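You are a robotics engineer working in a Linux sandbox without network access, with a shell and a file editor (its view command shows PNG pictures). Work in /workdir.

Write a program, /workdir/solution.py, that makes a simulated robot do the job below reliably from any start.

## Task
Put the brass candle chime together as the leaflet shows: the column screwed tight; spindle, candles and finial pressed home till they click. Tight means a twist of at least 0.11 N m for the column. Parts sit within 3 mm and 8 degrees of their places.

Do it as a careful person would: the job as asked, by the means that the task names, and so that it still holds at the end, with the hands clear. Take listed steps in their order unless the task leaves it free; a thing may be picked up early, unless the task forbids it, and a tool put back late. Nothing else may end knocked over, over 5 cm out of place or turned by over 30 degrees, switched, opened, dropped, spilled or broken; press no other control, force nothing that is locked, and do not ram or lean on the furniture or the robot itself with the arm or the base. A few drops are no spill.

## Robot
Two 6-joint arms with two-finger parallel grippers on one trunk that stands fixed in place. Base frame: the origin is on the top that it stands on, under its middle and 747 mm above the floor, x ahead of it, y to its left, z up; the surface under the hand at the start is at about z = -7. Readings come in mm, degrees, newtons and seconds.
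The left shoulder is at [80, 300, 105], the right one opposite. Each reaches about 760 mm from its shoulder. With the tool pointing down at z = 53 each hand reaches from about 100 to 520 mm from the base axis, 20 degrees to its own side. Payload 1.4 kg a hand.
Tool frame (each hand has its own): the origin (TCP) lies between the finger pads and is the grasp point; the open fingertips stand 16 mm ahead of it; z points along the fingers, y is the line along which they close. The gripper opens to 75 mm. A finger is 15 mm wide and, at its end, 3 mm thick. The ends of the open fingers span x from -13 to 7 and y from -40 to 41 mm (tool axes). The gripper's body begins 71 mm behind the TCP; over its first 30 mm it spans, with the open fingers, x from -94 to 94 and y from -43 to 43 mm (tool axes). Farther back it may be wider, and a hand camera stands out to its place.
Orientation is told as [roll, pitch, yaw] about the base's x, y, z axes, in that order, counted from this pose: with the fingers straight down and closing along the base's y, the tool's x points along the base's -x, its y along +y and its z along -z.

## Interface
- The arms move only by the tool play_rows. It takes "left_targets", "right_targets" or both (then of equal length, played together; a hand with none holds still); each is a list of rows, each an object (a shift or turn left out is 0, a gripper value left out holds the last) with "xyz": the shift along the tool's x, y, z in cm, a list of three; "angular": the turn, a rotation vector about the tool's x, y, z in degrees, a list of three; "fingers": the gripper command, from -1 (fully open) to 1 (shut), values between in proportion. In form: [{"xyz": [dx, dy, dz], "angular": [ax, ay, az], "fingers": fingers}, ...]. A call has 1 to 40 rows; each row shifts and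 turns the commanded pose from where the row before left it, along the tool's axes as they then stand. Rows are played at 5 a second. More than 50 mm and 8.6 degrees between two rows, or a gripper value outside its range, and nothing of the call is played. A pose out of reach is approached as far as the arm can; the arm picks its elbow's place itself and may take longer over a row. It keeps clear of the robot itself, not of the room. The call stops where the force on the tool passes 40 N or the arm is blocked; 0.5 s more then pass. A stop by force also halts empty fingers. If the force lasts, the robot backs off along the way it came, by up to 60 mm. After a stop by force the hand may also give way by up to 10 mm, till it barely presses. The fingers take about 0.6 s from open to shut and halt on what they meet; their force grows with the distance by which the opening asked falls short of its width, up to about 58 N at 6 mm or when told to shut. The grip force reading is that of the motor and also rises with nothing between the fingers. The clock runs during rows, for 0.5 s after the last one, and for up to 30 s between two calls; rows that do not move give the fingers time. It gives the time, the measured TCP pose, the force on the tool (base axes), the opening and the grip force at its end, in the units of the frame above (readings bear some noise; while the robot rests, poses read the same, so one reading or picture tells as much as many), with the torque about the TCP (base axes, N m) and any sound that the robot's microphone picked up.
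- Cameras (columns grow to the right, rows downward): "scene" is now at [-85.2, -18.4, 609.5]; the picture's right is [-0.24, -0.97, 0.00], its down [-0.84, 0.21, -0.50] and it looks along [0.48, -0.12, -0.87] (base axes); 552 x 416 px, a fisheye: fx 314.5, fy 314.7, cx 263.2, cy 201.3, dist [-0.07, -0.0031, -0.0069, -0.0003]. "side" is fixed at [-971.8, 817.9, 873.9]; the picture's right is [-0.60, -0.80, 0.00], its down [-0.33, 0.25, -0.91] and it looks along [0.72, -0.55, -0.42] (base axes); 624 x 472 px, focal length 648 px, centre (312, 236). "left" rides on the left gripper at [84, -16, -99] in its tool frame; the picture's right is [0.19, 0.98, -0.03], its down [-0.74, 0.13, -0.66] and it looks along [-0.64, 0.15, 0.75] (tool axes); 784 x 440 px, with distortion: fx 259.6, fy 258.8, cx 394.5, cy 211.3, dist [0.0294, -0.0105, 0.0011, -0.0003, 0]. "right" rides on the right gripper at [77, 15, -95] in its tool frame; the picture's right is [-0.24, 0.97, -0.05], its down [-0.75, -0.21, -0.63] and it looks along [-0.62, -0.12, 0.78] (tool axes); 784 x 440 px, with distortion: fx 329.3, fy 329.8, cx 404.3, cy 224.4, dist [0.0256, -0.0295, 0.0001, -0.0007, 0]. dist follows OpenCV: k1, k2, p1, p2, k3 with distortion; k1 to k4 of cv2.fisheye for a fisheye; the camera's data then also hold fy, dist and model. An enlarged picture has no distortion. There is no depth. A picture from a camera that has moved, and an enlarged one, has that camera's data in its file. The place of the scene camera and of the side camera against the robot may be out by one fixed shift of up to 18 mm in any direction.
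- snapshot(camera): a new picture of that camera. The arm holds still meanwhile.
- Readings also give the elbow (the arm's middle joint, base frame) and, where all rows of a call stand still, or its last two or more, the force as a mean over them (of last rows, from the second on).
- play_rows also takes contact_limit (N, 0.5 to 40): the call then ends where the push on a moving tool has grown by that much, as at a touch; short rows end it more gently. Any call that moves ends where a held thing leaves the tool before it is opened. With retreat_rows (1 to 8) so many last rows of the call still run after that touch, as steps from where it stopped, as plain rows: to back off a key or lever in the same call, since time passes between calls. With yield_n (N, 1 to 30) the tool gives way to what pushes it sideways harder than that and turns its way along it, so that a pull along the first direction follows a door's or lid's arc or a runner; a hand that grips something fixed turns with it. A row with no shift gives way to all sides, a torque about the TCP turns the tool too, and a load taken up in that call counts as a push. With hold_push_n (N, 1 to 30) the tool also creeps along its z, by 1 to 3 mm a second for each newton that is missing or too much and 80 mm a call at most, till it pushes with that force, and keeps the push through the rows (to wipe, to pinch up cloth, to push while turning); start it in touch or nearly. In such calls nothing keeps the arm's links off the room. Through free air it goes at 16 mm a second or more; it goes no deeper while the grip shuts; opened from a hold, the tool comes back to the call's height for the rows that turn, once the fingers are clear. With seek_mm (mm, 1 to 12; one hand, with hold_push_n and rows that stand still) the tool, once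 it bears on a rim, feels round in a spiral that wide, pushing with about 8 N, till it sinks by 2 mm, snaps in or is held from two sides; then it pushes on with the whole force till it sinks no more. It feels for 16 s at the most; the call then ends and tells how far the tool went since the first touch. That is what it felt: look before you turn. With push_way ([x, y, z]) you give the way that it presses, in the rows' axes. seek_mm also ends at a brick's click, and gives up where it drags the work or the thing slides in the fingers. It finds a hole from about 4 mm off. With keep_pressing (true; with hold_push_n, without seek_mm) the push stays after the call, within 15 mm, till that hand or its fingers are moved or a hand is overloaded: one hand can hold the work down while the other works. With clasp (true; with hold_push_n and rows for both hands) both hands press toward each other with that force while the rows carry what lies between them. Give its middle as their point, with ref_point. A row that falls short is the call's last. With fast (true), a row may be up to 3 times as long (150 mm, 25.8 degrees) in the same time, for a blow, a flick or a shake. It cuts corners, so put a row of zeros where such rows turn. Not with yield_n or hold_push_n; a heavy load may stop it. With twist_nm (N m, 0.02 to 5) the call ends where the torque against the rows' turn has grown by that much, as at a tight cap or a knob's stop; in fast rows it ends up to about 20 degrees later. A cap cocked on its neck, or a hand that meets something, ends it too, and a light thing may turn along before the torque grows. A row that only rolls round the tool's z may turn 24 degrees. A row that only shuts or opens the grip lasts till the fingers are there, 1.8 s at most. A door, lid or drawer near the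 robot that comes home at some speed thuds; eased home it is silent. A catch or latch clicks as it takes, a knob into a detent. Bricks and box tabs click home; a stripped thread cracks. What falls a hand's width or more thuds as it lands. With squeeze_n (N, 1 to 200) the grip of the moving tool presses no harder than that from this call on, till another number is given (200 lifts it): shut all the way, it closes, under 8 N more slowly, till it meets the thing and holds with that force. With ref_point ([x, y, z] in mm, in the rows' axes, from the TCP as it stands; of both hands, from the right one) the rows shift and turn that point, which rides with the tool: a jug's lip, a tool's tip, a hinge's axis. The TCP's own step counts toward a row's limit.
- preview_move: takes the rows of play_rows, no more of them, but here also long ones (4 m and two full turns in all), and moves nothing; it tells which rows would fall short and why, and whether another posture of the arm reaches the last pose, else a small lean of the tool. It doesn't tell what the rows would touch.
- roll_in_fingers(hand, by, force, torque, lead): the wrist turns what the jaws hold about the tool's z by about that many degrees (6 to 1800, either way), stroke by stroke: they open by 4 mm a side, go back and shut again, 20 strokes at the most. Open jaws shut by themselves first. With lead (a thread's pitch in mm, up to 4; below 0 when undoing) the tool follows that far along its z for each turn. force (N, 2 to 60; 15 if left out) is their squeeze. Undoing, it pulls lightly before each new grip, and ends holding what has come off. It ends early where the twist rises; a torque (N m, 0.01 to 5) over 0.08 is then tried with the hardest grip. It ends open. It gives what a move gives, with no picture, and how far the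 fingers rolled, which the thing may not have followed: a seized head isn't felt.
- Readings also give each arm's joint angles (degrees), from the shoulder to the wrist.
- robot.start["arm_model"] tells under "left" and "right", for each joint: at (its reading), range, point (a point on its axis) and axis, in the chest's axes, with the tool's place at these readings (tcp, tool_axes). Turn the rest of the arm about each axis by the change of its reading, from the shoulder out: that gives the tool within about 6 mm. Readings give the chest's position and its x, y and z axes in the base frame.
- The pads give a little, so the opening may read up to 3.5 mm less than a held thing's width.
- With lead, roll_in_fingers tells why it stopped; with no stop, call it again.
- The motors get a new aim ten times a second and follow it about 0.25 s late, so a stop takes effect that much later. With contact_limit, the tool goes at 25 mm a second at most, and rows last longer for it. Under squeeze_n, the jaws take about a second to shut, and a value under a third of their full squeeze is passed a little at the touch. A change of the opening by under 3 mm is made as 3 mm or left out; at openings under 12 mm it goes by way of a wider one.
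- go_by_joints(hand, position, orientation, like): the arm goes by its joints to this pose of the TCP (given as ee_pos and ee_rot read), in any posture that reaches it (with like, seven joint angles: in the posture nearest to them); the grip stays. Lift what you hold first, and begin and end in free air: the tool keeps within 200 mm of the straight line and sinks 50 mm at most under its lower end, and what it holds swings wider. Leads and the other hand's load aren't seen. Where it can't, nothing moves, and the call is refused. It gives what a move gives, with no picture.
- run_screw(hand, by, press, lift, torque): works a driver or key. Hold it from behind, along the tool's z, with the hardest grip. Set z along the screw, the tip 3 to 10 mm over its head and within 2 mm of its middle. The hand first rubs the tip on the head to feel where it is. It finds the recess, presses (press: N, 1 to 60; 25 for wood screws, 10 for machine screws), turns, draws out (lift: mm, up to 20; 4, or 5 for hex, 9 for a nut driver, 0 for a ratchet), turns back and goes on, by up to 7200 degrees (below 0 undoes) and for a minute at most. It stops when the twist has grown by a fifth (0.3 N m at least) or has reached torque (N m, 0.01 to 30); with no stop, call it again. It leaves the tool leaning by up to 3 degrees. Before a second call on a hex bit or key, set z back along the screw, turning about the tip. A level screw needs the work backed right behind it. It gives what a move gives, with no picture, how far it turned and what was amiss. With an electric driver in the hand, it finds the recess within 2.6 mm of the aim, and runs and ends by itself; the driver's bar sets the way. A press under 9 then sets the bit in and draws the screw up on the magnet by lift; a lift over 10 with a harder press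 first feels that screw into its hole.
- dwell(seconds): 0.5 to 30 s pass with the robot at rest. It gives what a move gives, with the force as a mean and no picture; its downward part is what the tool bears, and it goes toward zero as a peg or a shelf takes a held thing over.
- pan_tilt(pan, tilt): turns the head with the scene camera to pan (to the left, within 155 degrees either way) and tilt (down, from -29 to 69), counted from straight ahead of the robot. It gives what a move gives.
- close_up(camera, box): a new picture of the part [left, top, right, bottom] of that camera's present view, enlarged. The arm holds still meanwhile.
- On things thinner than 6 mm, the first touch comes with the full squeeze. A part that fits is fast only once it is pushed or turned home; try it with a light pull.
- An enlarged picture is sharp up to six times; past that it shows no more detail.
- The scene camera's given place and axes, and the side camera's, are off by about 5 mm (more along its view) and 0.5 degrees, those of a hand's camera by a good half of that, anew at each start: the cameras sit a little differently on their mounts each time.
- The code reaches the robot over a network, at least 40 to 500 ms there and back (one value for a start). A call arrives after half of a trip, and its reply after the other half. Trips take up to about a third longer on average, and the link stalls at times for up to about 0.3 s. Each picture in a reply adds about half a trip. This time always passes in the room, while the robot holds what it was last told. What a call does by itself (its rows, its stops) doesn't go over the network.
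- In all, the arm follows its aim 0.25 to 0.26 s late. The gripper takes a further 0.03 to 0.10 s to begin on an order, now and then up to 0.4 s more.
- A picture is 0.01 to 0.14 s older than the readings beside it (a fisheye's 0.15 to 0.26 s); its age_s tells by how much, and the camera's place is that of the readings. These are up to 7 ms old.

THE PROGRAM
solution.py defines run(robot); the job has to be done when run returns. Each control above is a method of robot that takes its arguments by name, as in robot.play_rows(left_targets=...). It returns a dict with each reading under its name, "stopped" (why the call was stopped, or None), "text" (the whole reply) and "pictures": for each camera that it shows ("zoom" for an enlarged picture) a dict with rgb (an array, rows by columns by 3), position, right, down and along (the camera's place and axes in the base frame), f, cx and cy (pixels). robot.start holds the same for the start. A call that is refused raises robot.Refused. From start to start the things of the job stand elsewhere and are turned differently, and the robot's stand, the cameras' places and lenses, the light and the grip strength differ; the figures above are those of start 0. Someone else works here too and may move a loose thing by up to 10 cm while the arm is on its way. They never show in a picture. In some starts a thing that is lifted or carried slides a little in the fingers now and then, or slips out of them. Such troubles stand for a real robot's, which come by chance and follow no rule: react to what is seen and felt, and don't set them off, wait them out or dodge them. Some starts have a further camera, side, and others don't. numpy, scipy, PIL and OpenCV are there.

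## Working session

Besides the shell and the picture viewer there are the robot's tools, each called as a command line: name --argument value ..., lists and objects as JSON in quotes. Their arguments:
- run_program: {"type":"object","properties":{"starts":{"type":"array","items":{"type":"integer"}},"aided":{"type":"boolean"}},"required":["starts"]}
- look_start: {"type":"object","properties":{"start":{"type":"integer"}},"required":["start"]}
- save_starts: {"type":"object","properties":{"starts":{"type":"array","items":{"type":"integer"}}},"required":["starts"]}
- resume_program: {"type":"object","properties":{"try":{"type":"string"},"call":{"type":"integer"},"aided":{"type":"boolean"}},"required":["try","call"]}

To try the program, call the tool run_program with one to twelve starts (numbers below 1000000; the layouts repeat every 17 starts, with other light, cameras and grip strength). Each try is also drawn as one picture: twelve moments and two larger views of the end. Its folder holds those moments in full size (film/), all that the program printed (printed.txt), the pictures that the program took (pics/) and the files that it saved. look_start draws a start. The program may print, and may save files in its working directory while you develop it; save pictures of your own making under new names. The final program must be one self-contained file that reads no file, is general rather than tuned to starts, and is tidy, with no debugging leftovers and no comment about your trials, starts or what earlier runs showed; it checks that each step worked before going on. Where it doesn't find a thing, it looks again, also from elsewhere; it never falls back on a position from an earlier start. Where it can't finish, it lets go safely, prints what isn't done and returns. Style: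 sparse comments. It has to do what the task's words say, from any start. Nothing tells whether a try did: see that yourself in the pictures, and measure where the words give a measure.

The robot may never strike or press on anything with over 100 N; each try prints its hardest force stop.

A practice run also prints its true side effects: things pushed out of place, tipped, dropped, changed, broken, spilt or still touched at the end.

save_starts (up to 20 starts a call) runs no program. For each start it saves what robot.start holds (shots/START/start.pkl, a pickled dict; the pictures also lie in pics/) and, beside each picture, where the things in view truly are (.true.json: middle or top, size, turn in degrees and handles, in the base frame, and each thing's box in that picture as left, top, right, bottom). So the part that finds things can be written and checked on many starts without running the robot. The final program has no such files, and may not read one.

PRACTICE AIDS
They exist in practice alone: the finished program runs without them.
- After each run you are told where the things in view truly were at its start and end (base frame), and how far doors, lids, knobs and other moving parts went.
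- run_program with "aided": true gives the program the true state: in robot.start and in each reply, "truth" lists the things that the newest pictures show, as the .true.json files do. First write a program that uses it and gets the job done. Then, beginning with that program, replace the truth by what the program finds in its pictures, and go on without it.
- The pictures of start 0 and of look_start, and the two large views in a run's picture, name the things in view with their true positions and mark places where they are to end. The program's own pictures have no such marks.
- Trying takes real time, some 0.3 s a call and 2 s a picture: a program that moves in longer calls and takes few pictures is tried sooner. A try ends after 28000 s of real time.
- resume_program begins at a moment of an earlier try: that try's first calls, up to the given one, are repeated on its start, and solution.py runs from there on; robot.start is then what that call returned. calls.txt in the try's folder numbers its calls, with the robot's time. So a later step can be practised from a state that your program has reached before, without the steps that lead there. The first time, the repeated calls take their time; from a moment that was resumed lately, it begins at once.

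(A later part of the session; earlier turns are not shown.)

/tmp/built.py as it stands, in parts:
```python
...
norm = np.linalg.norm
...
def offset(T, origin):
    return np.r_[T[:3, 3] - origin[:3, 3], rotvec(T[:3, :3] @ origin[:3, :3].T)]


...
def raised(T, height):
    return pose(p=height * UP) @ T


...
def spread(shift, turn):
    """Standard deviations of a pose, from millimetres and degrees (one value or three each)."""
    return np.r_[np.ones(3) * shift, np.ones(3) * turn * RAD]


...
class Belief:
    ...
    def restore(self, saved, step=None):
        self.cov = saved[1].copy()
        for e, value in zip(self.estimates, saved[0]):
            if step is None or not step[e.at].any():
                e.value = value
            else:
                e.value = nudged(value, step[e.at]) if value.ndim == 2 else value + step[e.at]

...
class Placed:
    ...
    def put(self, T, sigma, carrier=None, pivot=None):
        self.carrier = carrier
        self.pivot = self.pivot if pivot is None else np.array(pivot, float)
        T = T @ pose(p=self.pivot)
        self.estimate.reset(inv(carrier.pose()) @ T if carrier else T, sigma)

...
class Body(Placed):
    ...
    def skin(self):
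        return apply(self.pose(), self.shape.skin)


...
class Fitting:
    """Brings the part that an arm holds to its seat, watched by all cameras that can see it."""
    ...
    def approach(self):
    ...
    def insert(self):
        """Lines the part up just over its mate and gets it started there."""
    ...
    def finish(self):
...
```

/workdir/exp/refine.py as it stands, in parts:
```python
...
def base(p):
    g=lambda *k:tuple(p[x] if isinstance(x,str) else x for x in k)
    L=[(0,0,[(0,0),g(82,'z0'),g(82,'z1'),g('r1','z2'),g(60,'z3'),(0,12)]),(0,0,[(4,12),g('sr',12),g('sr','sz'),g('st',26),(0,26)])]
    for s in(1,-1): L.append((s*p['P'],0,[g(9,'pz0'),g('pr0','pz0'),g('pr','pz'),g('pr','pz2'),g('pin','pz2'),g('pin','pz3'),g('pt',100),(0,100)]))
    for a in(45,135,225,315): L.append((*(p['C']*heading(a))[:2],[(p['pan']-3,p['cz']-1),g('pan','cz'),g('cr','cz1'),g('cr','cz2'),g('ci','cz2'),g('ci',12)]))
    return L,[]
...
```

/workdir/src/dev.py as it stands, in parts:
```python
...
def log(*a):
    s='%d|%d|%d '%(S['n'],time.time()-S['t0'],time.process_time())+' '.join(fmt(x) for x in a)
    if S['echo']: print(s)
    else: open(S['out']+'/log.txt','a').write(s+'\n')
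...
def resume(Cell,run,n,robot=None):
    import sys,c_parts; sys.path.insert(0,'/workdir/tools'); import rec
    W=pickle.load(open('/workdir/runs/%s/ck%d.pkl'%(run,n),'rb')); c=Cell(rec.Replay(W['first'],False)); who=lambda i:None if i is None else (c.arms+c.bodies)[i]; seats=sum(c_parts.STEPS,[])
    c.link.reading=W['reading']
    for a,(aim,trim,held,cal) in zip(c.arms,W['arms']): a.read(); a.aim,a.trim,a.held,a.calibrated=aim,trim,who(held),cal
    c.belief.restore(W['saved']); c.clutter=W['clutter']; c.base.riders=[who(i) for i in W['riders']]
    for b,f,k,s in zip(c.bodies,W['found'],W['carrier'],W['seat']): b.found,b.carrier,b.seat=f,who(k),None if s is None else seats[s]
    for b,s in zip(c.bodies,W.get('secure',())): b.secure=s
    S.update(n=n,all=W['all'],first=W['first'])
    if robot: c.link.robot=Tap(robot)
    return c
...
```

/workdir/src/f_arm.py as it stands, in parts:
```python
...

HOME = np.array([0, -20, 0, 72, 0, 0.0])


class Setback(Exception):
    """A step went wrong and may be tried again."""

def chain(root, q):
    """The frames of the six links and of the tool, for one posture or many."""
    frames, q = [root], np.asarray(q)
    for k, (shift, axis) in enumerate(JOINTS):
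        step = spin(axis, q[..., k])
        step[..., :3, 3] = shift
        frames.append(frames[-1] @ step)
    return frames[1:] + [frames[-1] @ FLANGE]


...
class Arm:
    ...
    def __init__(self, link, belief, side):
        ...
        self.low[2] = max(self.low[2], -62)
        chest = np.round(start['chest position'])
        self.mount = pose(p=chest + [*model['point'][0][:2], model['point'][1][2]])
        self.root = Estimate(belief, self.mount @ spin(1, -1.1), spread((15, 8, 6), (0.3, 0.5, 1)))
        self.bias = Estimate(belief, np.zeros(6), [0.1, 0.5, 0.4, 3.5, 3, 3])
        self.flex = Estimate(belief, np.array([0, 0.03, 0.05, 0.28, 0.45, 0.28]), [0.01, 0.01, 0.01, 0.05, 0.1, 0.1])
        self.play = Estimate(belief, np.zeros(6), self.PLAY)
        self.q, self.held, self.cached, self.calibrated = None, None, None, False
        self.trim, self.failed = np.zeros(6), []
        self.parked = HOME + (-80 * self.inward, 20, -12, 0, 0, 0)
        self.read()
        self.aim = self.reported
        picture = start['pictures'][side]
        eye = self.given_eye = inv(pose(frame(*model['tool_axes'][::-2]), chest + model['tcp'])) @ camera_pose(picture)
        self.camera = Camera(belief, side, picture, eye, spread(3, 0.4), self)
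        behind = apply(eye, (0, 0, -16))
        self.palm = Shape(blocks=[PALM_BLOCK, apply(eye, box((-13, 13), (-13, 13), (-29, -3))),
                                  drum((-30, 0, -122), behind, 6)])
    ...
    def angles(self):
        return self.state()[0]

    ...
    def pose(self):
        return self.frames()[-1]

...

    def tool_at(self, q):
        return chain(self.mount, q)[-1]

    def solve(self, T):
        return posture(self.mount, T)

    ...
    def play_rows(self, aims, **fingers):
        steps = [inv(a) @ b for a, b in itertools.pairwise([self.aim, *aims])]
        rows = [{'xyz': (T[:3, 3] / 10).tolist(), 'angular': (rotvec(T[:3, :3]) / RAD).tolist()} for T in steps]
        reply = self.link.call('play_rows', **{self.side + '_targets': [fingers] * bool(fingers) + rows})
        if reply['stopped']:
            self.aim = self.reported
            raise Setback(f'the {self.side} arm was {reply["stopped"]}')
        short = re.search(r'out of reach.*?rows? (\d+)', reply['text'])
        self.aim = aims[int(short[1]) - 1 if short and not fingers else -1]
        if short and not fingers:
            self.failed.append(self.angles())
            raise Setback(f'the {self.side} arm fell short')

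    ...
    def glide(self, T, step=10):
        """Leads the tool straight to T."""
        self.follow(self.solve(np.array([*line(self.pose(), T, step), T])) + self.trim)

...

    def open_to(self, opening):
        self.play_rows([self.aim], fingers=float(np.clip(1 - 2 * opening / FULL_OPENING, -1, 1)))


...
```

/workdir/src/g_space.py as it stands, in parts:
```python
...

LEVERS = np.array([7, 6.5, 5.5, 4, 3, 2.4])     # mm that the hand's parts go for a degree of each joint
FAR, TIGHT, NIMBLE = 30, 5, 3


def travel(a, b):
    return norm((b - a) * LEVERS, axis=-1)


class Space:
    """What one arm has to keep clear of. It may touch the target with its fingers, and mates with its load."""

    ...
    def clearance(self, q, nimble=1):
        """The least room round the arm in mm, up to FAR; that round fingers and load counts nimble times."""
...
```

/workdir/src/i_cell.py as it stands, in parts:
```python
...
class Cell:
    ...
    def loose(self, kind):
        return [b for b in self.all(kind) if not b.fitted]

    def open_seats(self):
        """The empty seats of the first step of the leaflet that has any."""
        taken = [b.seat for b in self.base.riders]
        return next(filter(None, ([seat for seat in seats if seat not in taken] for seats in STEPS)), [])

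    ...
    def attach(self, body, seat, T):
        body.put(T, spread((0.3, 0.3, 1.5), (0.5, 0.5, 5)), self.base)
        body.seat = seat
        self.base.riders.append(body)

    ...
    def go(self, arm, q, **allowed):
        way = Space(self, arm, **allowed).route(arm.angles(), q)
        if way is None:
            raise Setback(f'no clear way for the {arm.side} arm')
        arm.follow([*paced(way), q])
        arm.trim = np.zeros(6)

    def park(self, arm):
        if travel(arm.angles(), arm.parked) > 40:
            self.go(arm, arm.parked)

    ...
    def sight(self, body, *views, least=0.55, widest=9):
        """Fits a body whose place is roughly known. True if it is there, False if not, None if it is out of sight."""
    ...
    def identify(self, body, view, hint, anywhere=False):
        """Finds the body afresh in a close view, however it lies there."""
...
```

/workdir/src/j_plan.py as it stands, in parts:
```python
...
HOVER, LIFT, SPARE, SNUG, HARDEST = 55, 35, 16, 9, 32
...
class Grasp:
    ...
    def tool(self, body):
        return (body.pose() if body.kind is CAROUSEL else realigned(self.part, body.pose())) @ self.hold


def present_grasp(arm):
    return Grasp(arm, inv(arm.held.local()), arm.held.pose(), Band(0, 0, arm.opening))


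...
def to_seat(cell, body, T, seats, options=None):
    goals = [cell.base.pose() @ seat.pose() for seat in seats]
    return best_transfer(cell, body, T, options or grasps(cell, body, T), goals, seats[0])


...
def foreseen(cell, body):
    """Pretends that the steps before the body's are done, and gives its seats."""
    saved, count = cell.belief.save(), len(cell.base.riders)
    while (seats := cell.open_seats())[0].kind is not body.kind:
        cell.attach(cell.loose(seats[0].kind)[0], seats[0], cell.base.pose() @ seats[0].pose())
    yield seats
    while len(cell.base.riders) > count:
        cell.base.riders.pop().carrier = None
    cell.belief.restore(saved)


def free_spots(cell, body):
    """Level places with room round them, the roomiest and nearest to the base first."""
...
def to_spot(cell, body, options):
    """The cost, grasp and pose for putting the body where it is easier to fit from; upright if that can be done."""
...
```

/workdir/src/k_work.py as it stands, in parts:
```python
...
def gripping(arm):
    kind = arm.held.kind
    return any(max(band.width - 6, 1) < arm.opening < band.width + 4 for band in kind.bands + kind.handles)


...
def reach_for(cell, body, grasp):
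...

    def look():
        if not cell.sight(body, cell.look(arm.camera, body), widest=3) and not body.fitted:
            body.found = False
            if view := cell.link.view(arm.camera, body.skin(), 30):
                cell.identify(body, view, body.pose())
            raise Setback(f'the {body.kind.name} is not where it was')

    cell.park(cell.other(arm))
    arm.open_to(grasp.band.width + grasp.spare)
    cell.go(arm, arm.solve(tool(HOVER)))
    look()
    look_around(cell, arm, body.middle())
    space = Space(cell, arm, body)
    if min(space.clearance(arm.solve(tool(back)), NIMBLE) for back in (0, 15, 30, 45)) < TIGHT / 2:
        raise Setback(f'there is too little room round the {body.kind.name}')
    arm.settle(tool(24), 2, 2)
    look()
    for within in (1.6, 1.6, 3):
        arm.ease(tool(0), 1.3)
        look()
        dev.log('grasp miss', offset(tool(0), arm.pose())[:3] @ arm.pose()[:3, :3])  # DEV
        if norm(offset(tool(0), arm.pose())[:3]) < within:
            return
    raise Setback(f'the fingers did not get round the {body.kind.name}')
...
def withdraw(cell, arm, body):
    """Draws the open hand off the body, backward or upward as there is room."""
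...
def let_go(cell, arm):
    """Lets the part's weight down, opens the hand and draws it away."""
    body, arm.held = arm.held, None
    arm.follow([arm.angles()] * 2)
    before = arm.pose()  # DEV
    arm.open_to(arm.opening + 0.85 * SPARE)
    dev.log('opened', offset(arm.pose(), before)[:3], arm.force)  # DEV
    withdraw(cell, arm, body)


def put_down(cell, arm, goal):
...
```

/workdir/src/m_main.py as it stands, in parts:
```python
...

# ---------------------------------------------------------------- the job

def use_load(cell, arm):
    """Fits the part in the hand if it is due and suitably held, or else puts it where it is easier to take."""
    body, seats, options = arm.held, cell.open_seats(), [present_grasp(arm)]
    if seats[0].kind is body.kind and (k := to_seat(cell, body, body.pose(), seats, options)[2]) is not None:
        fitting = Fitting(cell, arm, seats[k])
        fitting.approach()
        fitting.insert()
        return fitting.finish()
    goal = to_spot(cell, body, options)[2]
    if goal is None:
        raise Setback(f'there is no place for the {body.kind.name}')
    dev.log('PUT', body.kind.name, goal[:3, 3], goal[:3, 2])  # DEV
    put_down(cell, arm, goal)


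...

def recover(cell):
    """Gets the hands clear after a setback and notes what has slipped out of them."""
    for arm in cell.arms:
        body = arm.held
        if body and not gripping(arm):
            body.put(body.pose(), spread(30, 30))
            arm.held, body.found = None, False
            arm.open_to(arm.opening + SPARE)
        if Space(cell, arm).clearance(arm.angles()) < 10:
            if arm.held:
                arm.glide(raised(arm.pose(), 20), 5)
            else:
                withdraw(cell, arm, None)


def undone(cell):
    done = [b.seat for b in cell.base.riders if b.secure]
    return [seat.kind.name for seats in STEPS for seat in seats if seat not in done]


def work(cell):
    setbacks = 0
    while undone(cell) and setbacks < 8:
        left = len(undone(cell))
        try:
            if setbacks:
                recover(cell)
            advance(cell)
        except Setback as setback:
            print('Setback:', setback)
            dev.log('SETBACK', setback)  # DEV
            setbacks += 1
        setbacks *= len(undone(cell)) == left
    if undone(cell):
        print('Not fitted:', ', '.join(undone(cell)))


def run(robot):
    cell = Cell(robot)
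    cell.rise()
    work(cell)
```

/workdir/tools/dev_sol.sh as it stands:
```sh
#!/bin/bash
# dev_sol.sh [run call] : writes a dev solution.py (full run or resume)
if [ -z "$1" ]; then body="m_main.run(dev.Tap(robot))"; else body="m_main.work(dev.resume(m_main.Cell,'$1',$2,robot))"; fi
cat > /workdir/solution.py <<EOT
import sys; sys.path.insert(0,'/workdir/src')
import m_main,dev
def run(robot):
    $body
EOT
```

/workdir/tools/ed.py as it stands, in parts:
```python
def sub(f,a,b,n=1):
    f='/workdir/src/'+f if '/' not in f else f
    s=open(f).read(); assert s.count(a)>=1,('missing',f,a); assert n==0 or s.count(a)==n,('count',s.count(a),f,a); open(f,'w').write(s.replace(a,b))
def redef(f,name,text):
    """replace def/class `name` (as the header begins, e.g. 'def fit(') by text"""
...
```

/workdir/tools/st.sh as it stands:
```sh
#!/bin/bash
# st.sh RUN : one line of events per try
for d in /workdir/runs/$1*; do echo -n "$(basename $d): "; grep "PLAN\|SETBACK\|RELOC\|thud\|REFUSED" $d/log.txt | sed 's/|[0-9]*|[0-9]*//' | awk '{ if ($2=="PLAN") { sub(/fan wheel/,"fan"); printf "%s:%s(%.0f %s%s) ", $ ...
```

```bash
cd /workdir && cat > /tmp/e.py <<'EOF'
import sys; sys.path.insert(0,'/workdir/tools')
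from ed import *
sub('f_arm.py','''            self.failed.append(self.angles())
''','')
redef('k_work.py','def look():','''
    def look(least=0.55):
        before = tool(0)
        if not cell.sight(body, cell.look(arm.camera, body), least=least, widest=3) and not body.fitted:
            body.found = False
            if view := cell.link.view(arm.camera, body.skin(), 30):
                cell.identify(body, view, body.pose())
            if not body.found or norm(offset(tool(0), before) / spread(8, 12)) > 1:
                raise Setback(f'the {body.kind.name} is not where it was')
''')
sub('k_work.py','''    cell.go(arm, arm.solve(tool(HOVER)))
    look()
''','''    cell.go(arm, arm.solve(tool(HOVER)))
    look(0.55 if body.fitted else 0.7)
''')
sub('k_work.py','''    arm.open_to(arm.opening + 0.85 * SPARE)
''','''    space = Space(cell, arm, body)
    space.opening += SPARE
    arm.open_to(arm.opening + (SPARE if space.clearance(arm.angles(), NIMBLE) > TIGHT else SNUG))
''')
sub('j_plan.py','''    while (seats := cell.open_seats())[0].kind is not body.kind:
        cell.attach(cell.loose(seats[0].kind)[0], seats[0], cell.base.pose() @ seats[0].pose())
    yield seats
    while len(cell.base.riders) > count:
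        cell.base.riders.pop().carrier = None
    cell.belief.restore(saved)
''','''    try:
        while (seats := cell.open_seats())[0].kind is not body.kind:
            cell.attach(cell.loose(seats[0].kind)[0], seats[0], cell.base.pose() @ seats[0].pose())
        yield seats
    finally:
        while len(cell.base.riders) > count:
            cell.base.riders.pop().carrier = None
        cell.belief.restore(saved)
''')
redef('m_main.py','def use_load(','''
def set_aside(cell, arm):
    goal = to_spot(cell, arm.held, [present_grasp(arm)])[2]
    if goal is None:
        raise Setback(f'there is no place for the {arm.held.kind.name}')
    dev.log('PUT', arm.held.kind.name, goal[:3, 3], goal[:3, 2])  # DEV
    put_down(cell, arm, goal)


def use_load(cell, arm):
    """Fits the part in the hand if it is due and suitably held, or else puts it where it is easier to take."""
    body, seats = arm.held, cell.open_seats()
    k = to_seat(cell, body, body.pose(), seats, [present_grasp(arm)])[2] if seats[0].kind is body.kind else None
    if k is None:
        return set_aside(cell, arm)
    fitting = Fitting(cell, arm, seats[k])
    fitting.approach()
    fitting.insert()
    fitting.finish()
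''')
redef('m_main.py','def recover(','''
def recover(cell):
    """Gets the hands clear after a setback and notes what has slipped out of them."""
    for arm in cell.arms:
        body = arm.held
        if body and not gripping(arm):
            body.put(body.pose(), spread(30, 30))
            arm.held, body.found = None, False
        if not arm.held and arm.closed:
            arm.open_to(arm.opening + SPARE)
        if Space(cell, arm).clearance(arm.angles()) < 10:
            if arm.held:
                arm.glide(raised(arm.pose(), 20), 5)
            else:
                withdraw(cell, arm, None)


def leave(cell):
    """Gets the hands empty and away, and takes a last look at the chime."""
    for arm in sorted(cell.arms, key=lambda arm: bool(arm.held)):
        if arm.held:
            set_aside(cell, arm)
        cell.park(arm)
    view = cell.base.known and cell.look(cell.head, cell.base, *cell.base.riders)
    for body in cell.base.riders:
        if cell.sight(body, view, least=0.35, widest=1) is False:
            print(f'The {body.kind.name} was not seen in its place at the end.')


def attempt(cell, *steps):
    """Takes the steps in turn; False if one fails. The postures in which it did are shunned for a while."""
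    try:
        for step in steps:
            step(cell)
    except (Setback, ValueError, LookupError) as setback:
        print('Setback:', setback)
        dev.setback(setback)  # DEV
        for arm in cell.arms:
            arm.failed += [arm.angles()] * (not arm.is_parked())
        return False
    return True
''')
redef('m_main.py','def work(','''
def work(cell):
    tries, fine = 0, True
    while (left := undone(cell)) and tries < PATIENCE:
        tries, fine = tries + 1, attempt(cell, advance) if fine else attempt(cell, recover, advance)
        if undone(cell) != left:
            tries = 0
            for arm in cell.arms:
                arm.failed.clear()
    if not any(attempt(cell, recover, leave) for _ in range(4)):
        print('The hands are not clear.')
    print('Not fitted: ' + ', '.join(left) if left else 'The chime is put together.')
''')
sub('m_main.py','''# ---------------------------------------------------------------- the job
''','''# ---------------------------------------------------------------- the job

PATIENCE = 16               # tries for each part

''')
sub('i_cell.py','''        if travel(arm.angles(), arm.parked) > 40:
''','''        if not arm.is_parked():
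''')
sub('f_arm.py','''    def tool_at(self, q):
''','''    def is_parked(self):
        return travel(self.angles(), self.parked) < 40

    def tool_at(self, q):
''')
sub('g_space.py','''LEVERS = np.array([7, 6.5, 5.5, 4, 3, 2.4])     # mm that the hand's parts go for a degree of each joint
''','')
sub('g_space.py','''

def travel(a, b):
    return norm((b - a) * LEVERS, axis=-1)
''','')
sub('f_arm.py','''HOME = np.array([0, -20, 0, 72, 0, 0.0])
''','''HOME = np.array([0, -20, 0, 72, 0, 0.0])
LEVERS = np.array([7, 6.5, 5.5, 4, 3, 2.4])     # mm that the hand's parts go for a degree of each joint
''')
sub('f_arm.py','''def chain(root, q):
''','''def travel(a, b):
    return norm((b - a) * LEVERS, axis=-1)


def chain(root, q):
''')
sub('f_arm.py','''        self.trim, self.failed = np.zeros(6), []
''','''        self.trim, self.failed, self.closed = np.zeros(6), [], False
''')
sub('f_arm.py','''    def open_to(self, opening):
''','''    def open_to(self, opening):
        self.closed = not opening
''')
open('/workdir/src/dev.py','a').write('''
def setback(e):
    import traceback
    log('SETBACK',e)
    if type(e).__name__!='Setback': log('BUG',traceback.format_exc()); print(traceback.format_exc()[-600:])
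''')
EOF
python3 /tmp/e.py && python3 tools/build.py /tmp/built.py -u; sed -i 's/RELOC\\|/PUT\\|/; s/\$2=="RELOCATE"/$2=="PUT"/; s/RELOC-/PUT-/' tools/st.sh; cat tools/plans.sh; time tools/plans.sh 2>&1 | cut -c1-230
```

```text
unused run
unused numpy
unused __len__
long 1277 BASE, LEAFLET, PARTS_BOARD, CANDLE_BOARD, FAN, CAROUSEL, COL
long 1711 if room[k] > max(body.shape.cage[-1, 0] + 18, 0.8 * body.sha
long 1833 paths = np.array([[shifted(T, way * far * share) for share i
2206 lines
cd /workdir/exp; python3 t_plan.py 0 2 4 6 8 10 12 14 16 > /tmp/a.txt 2>&1 & python3 t_plan.py 1 3 5 7 9 11 13 15 > /tmp/b.txt 2>&1; wait; sort -n /tmp/a.txt /tmp/b.txt
0 fin r36(9)
1 col r-46(7); fin l-46(9)
2 fin r-54(9)
3 col r62s(14); car r0>stand[150 -20] car r36(1); fin r62(10)
4 col r62(7); fin r-100>LAY[ 286 -394] fin r-46(9)
5 col r-46(8); fin r54(10)
6 col r-72>LAY[159 121] col r-46(4); fin r72(10)
7 col r-36(11); fin r62(11)
8 fin r-36(8)
9 col r-90>LAY[158 -59] col r-46(4); fin r62(10)
10 fin r-72s>LAY[ 486 -487] col r72(10); fin r-46(8)
11 fin r90(16)
12 col r-72(16); car r-90>LAY[222 -71] car l90(10) 17s; fin r62(10)
13 col l-54(9); fin r82(13)
14 fin r-46s>LAY[154  97] col r62(7); fin r-46(8)
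15 fin r82(14)
16 fin r100(17)
real	1m49.891s
user	2m56.181s
sys	0m0.112s
```

```bash
cd /workdir && tools/dev_sol.sh && rm -f v/STOP v/DUMP; df -h /workdir | tail -1; du -sh runs
```

```text
/dev/vda        252G  4.5G   77G   6% /
2.6G	runs
```

run_program --starts '[3,4,6,12,14,16]' --aided true

```text
start 3: the program ran to its end; ended at 1211 s after 747 calls; force stops 0; side effects: none; picture: runs/038_start3/film.png
truly, at the start (base frame, mm): chime base middle [372.0, -75.0, 43.0], turned 165.0 degrees; fan wheel middle [297.0, -419.0, 13.0], turned 76.0 degrees; bell middle [258.0, 237.0, 16.0], turned 44.0 degrees; bell middle [234.0, 51.0, 8.0], turned -56.0 degrees; column middle [152.0, -236.0, 6.0], turned -133.0 degrees; spindle middle [368.0, -294.0, 58.0], turned -113.0 degrees; finial middle [155.0, -130.0, 2.0], turned -166.0 degrees; chime candle middle [292.0, 231.0, 43.0], turned 150.0 degrees; chime candle middle [362.0, 234.0, 43.0], turned 157.0 degrees; chime candle middle [297.0, 141.0, 43.0], turned -48.0 degrees; chime candle middle [367.0, 144.0, 43.0], turned -58.0 degrees; candle board middle [364.0, 189.0, 5.0], turned -87.0 degrees; brass parts board middle [268.0, -338.0, 5.0], turned -113.0 degrees; leaflet middle [589.0, -124.0, 125.0], turned -98.0 degrees; yellow napkin middle [437.0, 573.0, 8.0], its own corners [[331.0, 638.0, -3.0], [351.0, 546.0, -7.0], [476.0, 468.0, -5.0], [479.0, 624.0, -3.0]], 33% lying open
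truly, at the end (base frame, mm): chime base middle [373.0, -75.0, 43.0], turned 165.0 degrees; boat carousel middle [372.0, -76.0, 108.0], turned 174.0 degrees; fan wheel middle [372.0, -76.0, 160.0], turned 77.0 degrees; bell middle [424.0, -90.0, 79.0], turned 100.0 degrees; bell middle [320.0, -61.0, 79.0], turned -86.0 degrees; column middle [373.0, -75.0, 47.0], turned -18.0 degrees; spindle middle [372.0, -75.0, 129.0], turned 71.0 degrees; finial middle [372.0, -75.0, 192.0], turned -138.0 degrees; chime candle middle [342.0, -21.0, 47.0], turned 153.0 degrees; chime candle middle [318.0, -106.0, 47.0], turned 67.0 degrees; chime candle middle [403.0, -129.0, 47.0], turned -4.0 degrees; chime candle middle [427.0, -45.0, 47.0], turned -168.0 degrees; orange t-shirt middle [110.0, -704.0, 28.0], its own corners (two of the hem, then the upper outer ends) [[64.0, -701.0, -5.0], [103.0, -715.0, -6.0], [143.0, -782.0, -6.0], [107.0, -600.0, -6.0]], the middle of its top edge [165.0, -699.0, -1.0], 20% lying open; yellow napkin middle [437.0, 573.0, 8.0], its own corners [[331.0, 638.0, -3.0], [351.0, 546.0, -7.0], [476.0, 468.0, -5.0], [479.0, 624.0, -3.0]], 33% lying open; brass parts board middle [268.0, -338.0, 5.0], turned -113.0 degrees
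Setback: the candle is not where it was
Setback: something has been moved
Setback: the carousel is not where it was
The chime is put together.

start 4: the program ran to its end; ended at 1370 s after 823 calls; force stops 0; side effects: none; picture: runs/038_start4/film.png
truly, at the start (base frame, mm): chime base middle [274.0, -140.0, 46.0], turned -100.0 degrees; boat carousel middle [73.0, -450.0, 36.0], turned -76.0 degrees; fan wheel middle [276.0, -460.0, 16.0], turned -170.0 degrees; bell middle [272.0, 176.0, 11.0], turned -17.0 degrees; bell middle [384.0, -16.0, 19.0], turned 172.0 degrees; column middle [263.0, -310.0, 16.0], turned 8.0 degrees; spindle middle [355.0, -344.0, 61.0], turned -109.0 degrees; finial middle [179.0, -339.0, 14.0], turned 67.0 degrees; chime candle middle [286.0, 103.0, 47.0], turned -40.0 degrees; chime candle middle [365.0, 65.0, 47.0], turned -87.0 degrees; chime candle middle [267.0, -11.0, 47.0], turned -73.0 degrees; chime candle middle [331.0, -1.0, 47.0], turned -67.0 degrees; leaflet middle [555.0, -246.0, 129.0], turned -103.0 degrees; yellow napkin middle [449.0, 455.0, 12.0], its own corners [[348.0, 528.0, 0.0], [361.0, 435.0, -3.0], [478.0, 347.0, -1.0], [494.0, 502.0, 1.0]], 33% lying open; brass parts board middle [258.0, -395.0, 8.0], turned -109.0 degrees; candle board middle [342.0, 42.0, 8.0], turned -104.0 degrees
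truly, at the end (base frame, mm): chime base middle [274.0, -138.0, 46.0], turned -100.0 degrees; boat carousel middle [274.0, -138.0, 112.0], turned -34.0 degrees; fan wheel middle [275.0, -138.0, 164.0], turned -166.0 degrees; bell middle [283.0, -85.0, 82.0], turned -12.0 degrees; bell middle [265.0, -191.0, 82.0], turned 159.0 degrees; column middle [274.0, -138.0, 51.0], turned 136.0 degrees; spindle middle [274.0, -138.0, 133.0], turned -49.0 degrees; finial middle [274.0, -138.0, 196.0], turned 103.0 degrees; chime candle middle [325.0, -103.0, 51.0], turned -108.0 degrees; chime candle middle [239.0, -87.0, 51.0], turned -105.0 degrees; chime candle middle [309.0, -189.0, 51.0], turned 125.0 degrees; chime candle middle [223.0, -174.0, 51.0], turned -86.0 degrees; orange t-shirt middle [18.0, -791.0, 31.0], its own corners (two of the hem, then the upper outer ends) [[-28.0, -785.0, -1.0], [10.0, -801.0, -3.0], [44.0, -872.0, -3.0], [23.0, -687.0, -3.0]], the middle of its top edge [73.0, -790.0, 3.0], 20% lying open; brass parts board middle [258.0, -396.0, 8.0], turned -109.0 degrees; yellow napkin middle [449.0, 455.0, 12.0], its own corners [[348.0, 528.0, 0.0], [361.0, 435.0, -3.0], [478.0, 347.0, -1.0], [494.0, 502.0, 1.0]], 33% lying open
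Setback: something has been moved
Setback: the right arm was stopped in row 6 (right hand): the held thing left the tool; the commanded pose is now the measured one
The chime is put together.

start 6: the program ran to its end; ended at 1481 s after 818 calls; force stops 0; side effects: none; picture: runs/038_start6/film.png
truly, at the start (base frame, mm): chime base middle [343.0, 39.0, 41.0], turned -85.0 degrees; boat carousel middle [168.0, -93.0, 31.0], turned 157.0 degrees; fan wheel middle [420.0, -307.0, 11.0], turned 98.0 degrees; bell middle [214.0, 386.0, 6.0], turned -151.0 degrees; bell middle [381.0, 146.0, 12.0], turned 27.0 degrees; column middle [455.0, -86.0, 3.0], turned -140.0 degrees; spindle middle [423.0, -184.0, 56.0], turned -77.0 degrees; finial middle [289.0, -294.0, 8.0], turned 101.0 degrees; chime candle middle [248.0, 278.0, 42.0], turned -94.0 degrees; chime candle middle [311.0, 263.0, 42.0], turned 35.0 degrees; chime candle middle [256.0, 188.0, 42.0], turned 143.0 degrees; chime candle middle [311.0, 183.0, 42.0], turned -148.0 degrees; brass parts board middle [368.0, -279.0, 3.0], turned -77.0 degrees; candle board middle [322.0, 240.0, 3.0], turned -85.0 degrees; leaflet middle [564.0, 81.0, 124.0], turned -84.0 degrees; yellow napkin middle [281.0, 656.0, 7.0], its own corners [[163.0, 693.0, -5.0], [204.0, 608.0, -8.0], [344.0, 563.0, -6.0], [309.0, 715.0, -5.0]], 33% lying open
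truly, at the end (base frame, mm): chime base middle [342.0, 39.0, 41.0], turned -85.0 degrees; boat carousel middle [342.0, 39.0, 106.0], turned 163.0 degrees; fan wheel middle [342.0, 39.0, 158.0], turned 139.0 degrees; bell middle [337.0, 92.0, 77.0], turned -60.0 degrees; bell middle [347.0, -15.0, 77.0], turned 124.0 degrees; column middle [342.0, 39.0, 46.0], turned -77.0 degrees; spindle middle [342.0, 39.0, 127.0], turned 166.0 degrees; finial middle [342.0, 39.0, 191.0], turned -120.0 degrees; chime candle middle [382.0, 87.0, 46.0], turned -14.0 degrees; chime candle middle [294.0, 79.0, 46.0], turned -143.0 degrees; chime candle middle [390.0, -1.0, 46.0], turned 172.0 degrees; chime candle middle [302.0, -9.0, 46.0], turned 143.0 degrees; orange t-shirt middle [275.0, -662.0, 26.0], its own corners (two of the hem, then the upper outer ends) [[230.0, -671.0, -6.0], [271.0, -675.0, -8.0], [327.0, -730.0, -8.0], [247.0, -562.0, -8.0]], the middle of its top edge [327.0, -644.0, -2.0], 20% lying open; yellow napkin middle [281.0, 656.0, 7.0], its own corners [[163.0, 693.0, -5.0], [204.0, 608.0, -8.0], [344.0, 563.0, -6.0], [309.0, 715.0, -5.0]], 33% lying open
Setback: the right arm was stopped in row 5 (right hand): the held thing left the tool; the commanded pose is now the measured one
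Setback: something has been moved
The chime is put together.

start 12: the program ran to its end; ended at 1358 s after 830 calls; force stops 0; side effects: none; picture: runs/038_start12/film.png
truly, at the start (base frame, mm): chime base middle [397.0, -108.0, 44.0], turned -95.0 degrees; boat carousel middle [125.0, -452.0, 20.0], turned -79.0 degrees; fan wheel middle [393.0, -435.0, 14.0], turned -136.0 degrees; bell middle [385.0, 307.0, 9.0], turned -25.0 degrees; bell middle [470.0, 37.0, 9.0], turned -35.0 degrees; column middle [213.0, -170.0, 6.0], turned 22.0 degrees; spindle middle [421.0, -292.0, 59.0], turned -93.0 degrees; finial middle [175.0, -267.0, 3.0], turned -94.0 degrees; chime candle middle [282.0, 211.0, 44.0], turned 43.0 degrees; chime candle middle [342.0, 211.0, 44.0], turned 19.0 degrees; chime candle middle [244.0, 142.0, 44.0], turned -115.0 degrees; chime candle middle [298.0, 105.0, 44.0], turned -31.0 degrees; brass parts board middle [342.0, -368.0, 6.0], turned -93.0 degrees; candle board middle [334.0, 146.0, 6.0], turned -108.0 degrees; yellow napkin middle [344.0, 546.0, 9.0], its own corners [[229.0, 593.0, -2.0], [264.0, 505.0, -6.0], [400.0, 449.0, -3.0], [377.0, 603.0, -2.0]], 33% lying open; leaflet middle [616.0, -100.0, 126.0], turned -92.0 degrees
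truly, at the end (base frame, mm): chime base middle [397.0, -108.0, 44.0], turned -95.0 degrees; boat carousel middle [396.0, -108.0, 109.0], turned 19.0 degrees; fan wheel middle [396.0, -108.0, 161.0], turned -19.0 degrees; bell middle [401.0, -54.0, 80.0], turned -59.0 degrees; bell middle [392.0, -162.0, 80.0], turned 32.0 degrees; column middle [397.0, -108.0, 48.0], turned -90.0 degrees; finial middle [397.0, -108.0, 193.0], turned -109.0 degrees; chime candle middle [444.0, -68.0, 48.0], turned -56.0 degrees; chime candle middle [357.0, -60.0, 48.0], turned 2.0 degrees; chime candle middle [349.0, -148.0, 48.0], turned -57.0 degrees; chime candle middle [437.0, -156.0, 48.0], turned 81.0 degrees; orange t-shirt middle [235.0, -767.0, 29.0], its own corners (two of the hem, then the upper outer ends) [[189.0, -773.0, -3.0], [230.0, -779.0, -5.0], [280.0, -839.0, -5.0], [214.0, -665.0, -5.0]], the middle of its top edge [288.0, -753.0, 0.0], 20% lying open; yellow napkin middle [344.0, 546.0, 9.0], its own corners [[229.0, 593.0, -2.0], [264.0, 505.0, -6.0], [400.0, 449.0, -3.0], [377.0, 603.0, -2.0]], 33% lying open; brass parts board middle [342.0, -368.0, 6.0], turned -93.0 degrees
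Setback: the column is not where it was
The chime is put together.

start 14: the program ran to its end; ended at 1254 s after 790 calls; force stops 0; side effects: none; picture: runs/038_start14/film.png
truly, at the start (base frame, mm): chime base middle [317.0, -4.0, 43.0], turned -95.0 degrees; boat carousel middle [156.0, -96.0, 33.0], turned -51.0 degrees; fan wheel middle [442.0, -259.0, 13.0], turned -2.0 degrees; bell middle [370.0, 339.0, 16.0], turned -166.0 degrees; bell middle [170.0, 232.0, 8.0], turned 101.0 degrees; column middle [390.0, -385.0, 9.0], turned -28.0 degrees; spindle middle [448.0, -144.0, 58.0], turned -81.0 degrees; finial middle [505.0, -98.0, 3.0], turned -5.0 degrees; chime candle middle [237.0, 287.0, 44.0], turned 65.0 degrees; chime candle middle [294.0, 315.0, 44.0], turned 149.0 degrees; chime candle middle [253.0, 199.0, 44.0], turned 166.0 degrees; chime candle middle [332.0, 187.0, 44.0], turned 120.0 degrees; brass parts board middle [387.0, -235.0, 5.0], turned -81.0 degrees; candle board middle [314.0, 256.0, 5.0], turned -79.0 degrees; leaflet middle [609.0, 58.0, 126.0], turned -83.0 degrees; orange t-shirt middle [337.0, -654.0, 29.0], its own corners (two of the hem, then the upper outer ends) [[293.0, -667.0, -4.0], [334.0, -667.0, -5.0], [393.0, -718.0, -6.0], [301.0, -556.0, -6.0]], the middle of its top edge [387.0, -632.0, 0.0], 20% lying open
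truly, at the end (base frame, mm): chime base middle [318.0, -4.0, 43.0], turned -98.0 degrees; boat carousel middle [318.0, -3.0, 109.0], turned -44.0 degrees; fan wheel middle [317.0, -4.0, 161.0], turned 17.0 degrees; bell middle [310.0, -58.0, 79.0], turned -95.0 degrees; bell middle [325.0, 49.0, 79.0], turned -97.0 degrees; column middle [318.0, -4.0, 48.0], turned 156.0 degrees; spindle middle [318.0, -4.0, 130.0], turned 167.0 degrees; finial middle [505.0, -98.0, 3.0], turned -5.0 degrees; chime candle middle [355.0, -53.0, 48.0], turned -157.0 degrees; chime candle middle [268.0, -41.0, 48.0], turned 141.0 degrees; chime candle middle [280.0, 46.0, 48.0], turned -144.0 degrees; chime candle middle [367.0, 34.0, 48.0], turned -31.0 degrees; yellow napkin middle [242.0, 660.0, 9.0], its own corners [[121.0, 689.0, -2.0], [169.0, 607.0, -6.0], [312.0, 573.0, -4.0], [265.0, 722.0, -2.0]], 33% lying open; orange t-shirt middle [337.0, -654.0, 29.0], its own corners (two of the hem, then the upper outer ends) [[293.0, -667.0, -4.0], [334.0, -667.0, -5.0], [393.0, -718.0, -6.0], [301.0, -556.0, -6.0]], the middle of its top edge [387.0, -632.0, 0.0], 20% lying open
Setback: something has been moved
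Setback: the finial cannot be taken up as it lies
Setback: the finial cannot be taken up as it lies
Setback: the finial cannot be taken up as it lies
Setback: the finial cannot be taken up as it lies
Setback: the finial cannot be taken up as it lies
Setback: the finial cannot be taken up as it lies
Setback: the finial cannot be taken up as it lies
Setback: the finial cannot be taken up as it lies
Setback: the finial cannot be taken up as it lies
Setback: the finial cannot be taken up as it lies
Setback: the finial cannot be taken up as it lies
Setback: the finial cannot be taken up as it lies
Setback: the finial cannot be taken up as it lies
Setback: the finial cannot be taken up as it lies
Setback: the finial cannot be taken up as it lies
Setback: the finial cannot be taken up as it lies
Not fitted: finial

start 16: the program ran to its end; ended at 1363 s after 845 calls; force stops 0; side effects: none; picture: runs/038_start16/film.png
truly, at the start (base frame, mm): chime base middle [351.0, -75.0, 44.0], turned -160.0 degrees; boat carousel middle [210.0, -314.0, 42.0], turned 15.0 degrees; fan wheel middle [324.0, -432.0, 14.0], turned -38.0 degrees; bell middle [387.0, 155.0, 17.0], turned -117.0 degrees; bell middle [418.0, 68.0, 9.0], turned 153.0 degrees; column middle [136.0, -168.0, 6.0], turned -99.0 degrees; spindle middle [371.0, -294.0, 59.0], turned 23.0 degrees; finial middle [274.0, -201.0, 3.0], turned -138.0 degrees; chime candle middle [213.0, 207.0, 45.0], turned -75.0 degrees; chime candle middle [283.0, 206.0, 45.0], turned 86.0 degrees; chime candle middle [206.0, 138.0, 45.0], turned -97.0 degrees; chime candle middle [293.0, 100.0, 45.0], turned 96.0 degrees; brass parts board middle [291.0, -366.0, 6.0], turned -94.0 degrees; candle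 board middle [282.0, 161.0, 6.0], turned -91.0 degrees; yellow napkin middle [360.0, 556.0, 10.0], its own corners [[248.0, 610.0, -2.0], [277.0, 520.0, -5.0], [408.0, 455.0, -3.0], [396.0, 611.0, -2.0]], 33% lying open; leaflet middle [570.0, -52.0, 127.0], turned -98.0 degrees
truly, at the end (base frame, mm): chime base middle [268.0, -71.0, 44.0], turned -161.0 degrees; boat carousel middle [267.0, -71.0, 109.0], turned 16.0 degrees; fan wheel middle [268.0, -70.0, 161.0], turned -64.0 degrees; bell middle [318.0, -53.0, 80.0], turned -128.0 degrees; bell middle [217.0, -88.0, 80.0], turned -169.0 degrees; column middle [268.0, -71.0, 49.0], turned 67.0 degrees; spindle middle [268.0, -71.0, 130.0], turned 41.0 degrees; finial middle [268.0, -71.0, 194.0], turned -163.0 degrees; chime candle middle [324.0, -98.0, 49.0], turned -47.0 degrees; chime candle middle [295.0, -15.0, 49.0], turned 110.0 degrees; chime candle middle [212.0, -44.0, 49.0], turned 86.0 degrees; chime candle middle [241.0, -127.0, 49.0], turned -157.0 degrees; orange t-shirt middle [159.0, -747.0, 29.0], its own corners (two of the hem, then the upper outer ends) [[112.0, -749.0, -3.0], [153.0, -758.0, -5.0], [199.0, -822.0, -5.0], [146.0, -643.0, -5.0]], the middle of its top edge [213.0, -736.0, 1.0], 20% lying open; yellow napkin middle [360.0, 556.0, 10.0], its own corners [[248.0, 610.0, -2.0], [277.0, 520.0, -5.0], [408.0, 455.0, -3.0], [396.0, 611.0, -2.0]], 33% lying open; brass parts board middle [291.0, -366.0, 6.0], turned -94.0 degrees
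Setback: the left camera could not be tied to the base
The chime is put together.
```

```bash
cd /workdir; tools/st.sh 038
```

```text
038_start12: 59:col(12 r-72) [63  column is not where it was] 69:col(19 r-100) 82:PUT-column 100:col(4 r-46) 285:spi(5 r-24) 330:bel(3 l36) 382:bel(3 r36) 435:can(3 l-12) 483:can(4 r24) 538:can(4 r-24) 609:can(5 l36) 664:car(19 r-82) 675:PUT-carousel 693:car(13 r82) 735:fan(2 r36) 787:fin(11 r72) 830|2059|86
038_start14: 87:col(8 r62) 275:spi(5 r-12) 329:bel(2 l-24) [335  something has been moved] 343:bel(2 l0) 391:bel(2 l-24) 437:can(2 l0) 486:can(2 l0) 534:can(2 l12) 580:can(5 l-24) 626:car(2 l36) 671:fan(2 r36) [714  finial cannot be taken up as it lies] [719  finial cannot be taken up as it lies] [724  finial cannot be taken up as it lies] [729  finial cannot be taken up as it lies] [734  finial cannot be taken up as it lies] [739  finial cannot be taken up as it lies] [744  finial cannot be taken up as it lies] [749  finial cannot be taken up as it lies] [754  finial cannot be taken up as it lies] [759  finial cannot be taken up as it lies] [764  finial cannot be taken up as it lies] [769  finial cannot be taken up as it lies] [774  finial cannot be taken up as it lies] [779  finial cannot be taken up as it lies] [784  finial cannot be taken up as it lies] [789  finial cannot be taken up as it lies] 790|1853|82
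038_start16: [37  left camera could not be tied to base] 83:col(4 l-46) 314:fin(-1 r82) 327:PUT-finial 345:spi(5 r-24) 404:bel(3 l36) 450:bel(2 l-12) 504:can(2 l0) 554:can(2 l0) 613:can(3 l-12) 661:can(5 r46) 712:car(4 r24) 757:fan(1 r24) 803:fin(9 r-54) 845|1963|69
038_start3: 61:col(10 r62) 247:spi(5 r-24) 293:bel(2 r-12) 343:bel(4 r46) 388:can(3 l-12) 432:can(4 l24) 483:can(4 l36) [487  candle is not where it was] 492:can(4 l36) [497  something has been moved] 503:can(4 l36) 551:can(5 r46) 602:car(4 r0) [606  carousel is not where it was] 611:car(4 r36) 657:fan(2 r36) 703:fin(14 r82) 747|1794|69
038_start4: 95:col(7 r62) [100  something has been moved] 110:col(9 r-72) 292:spi(5 r-24) 340:bel(2 l36) 385:bel(2 r-12) 440:can(3 l-12) 486:can(2 r12) 533:can(4 l24) 580:can(3 r-12) 633:car(4 r24) 691:fan(2 r24) 736:fin(30 r-112) 748:PUT-finial [749  right arm was stopped in row 6 (right hand): held thing] 756:fin(22 r-90) 769:PUT-finial 784:fin(13 l82) 823|2050|124
038_start6: 57:col(14 r-62) 72:PUT-column 88:col(4 r-46) [99  right arm was stopped in row 5 (right hand): held thing ] 107:col(7 r-62) 289:spi(5 r-24) 349:bel(1 l0) [354  something has been moved] 361:bel(1 l-12) 410:bel(3 l-24) 455:can(1 l0) 507:can(2 l0) 574:can(2 l12) 620:can(4 l-12) 669:car(2 l36) 719:fan(2 r36) 766:fin(11 r82) 818|2091|66
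```

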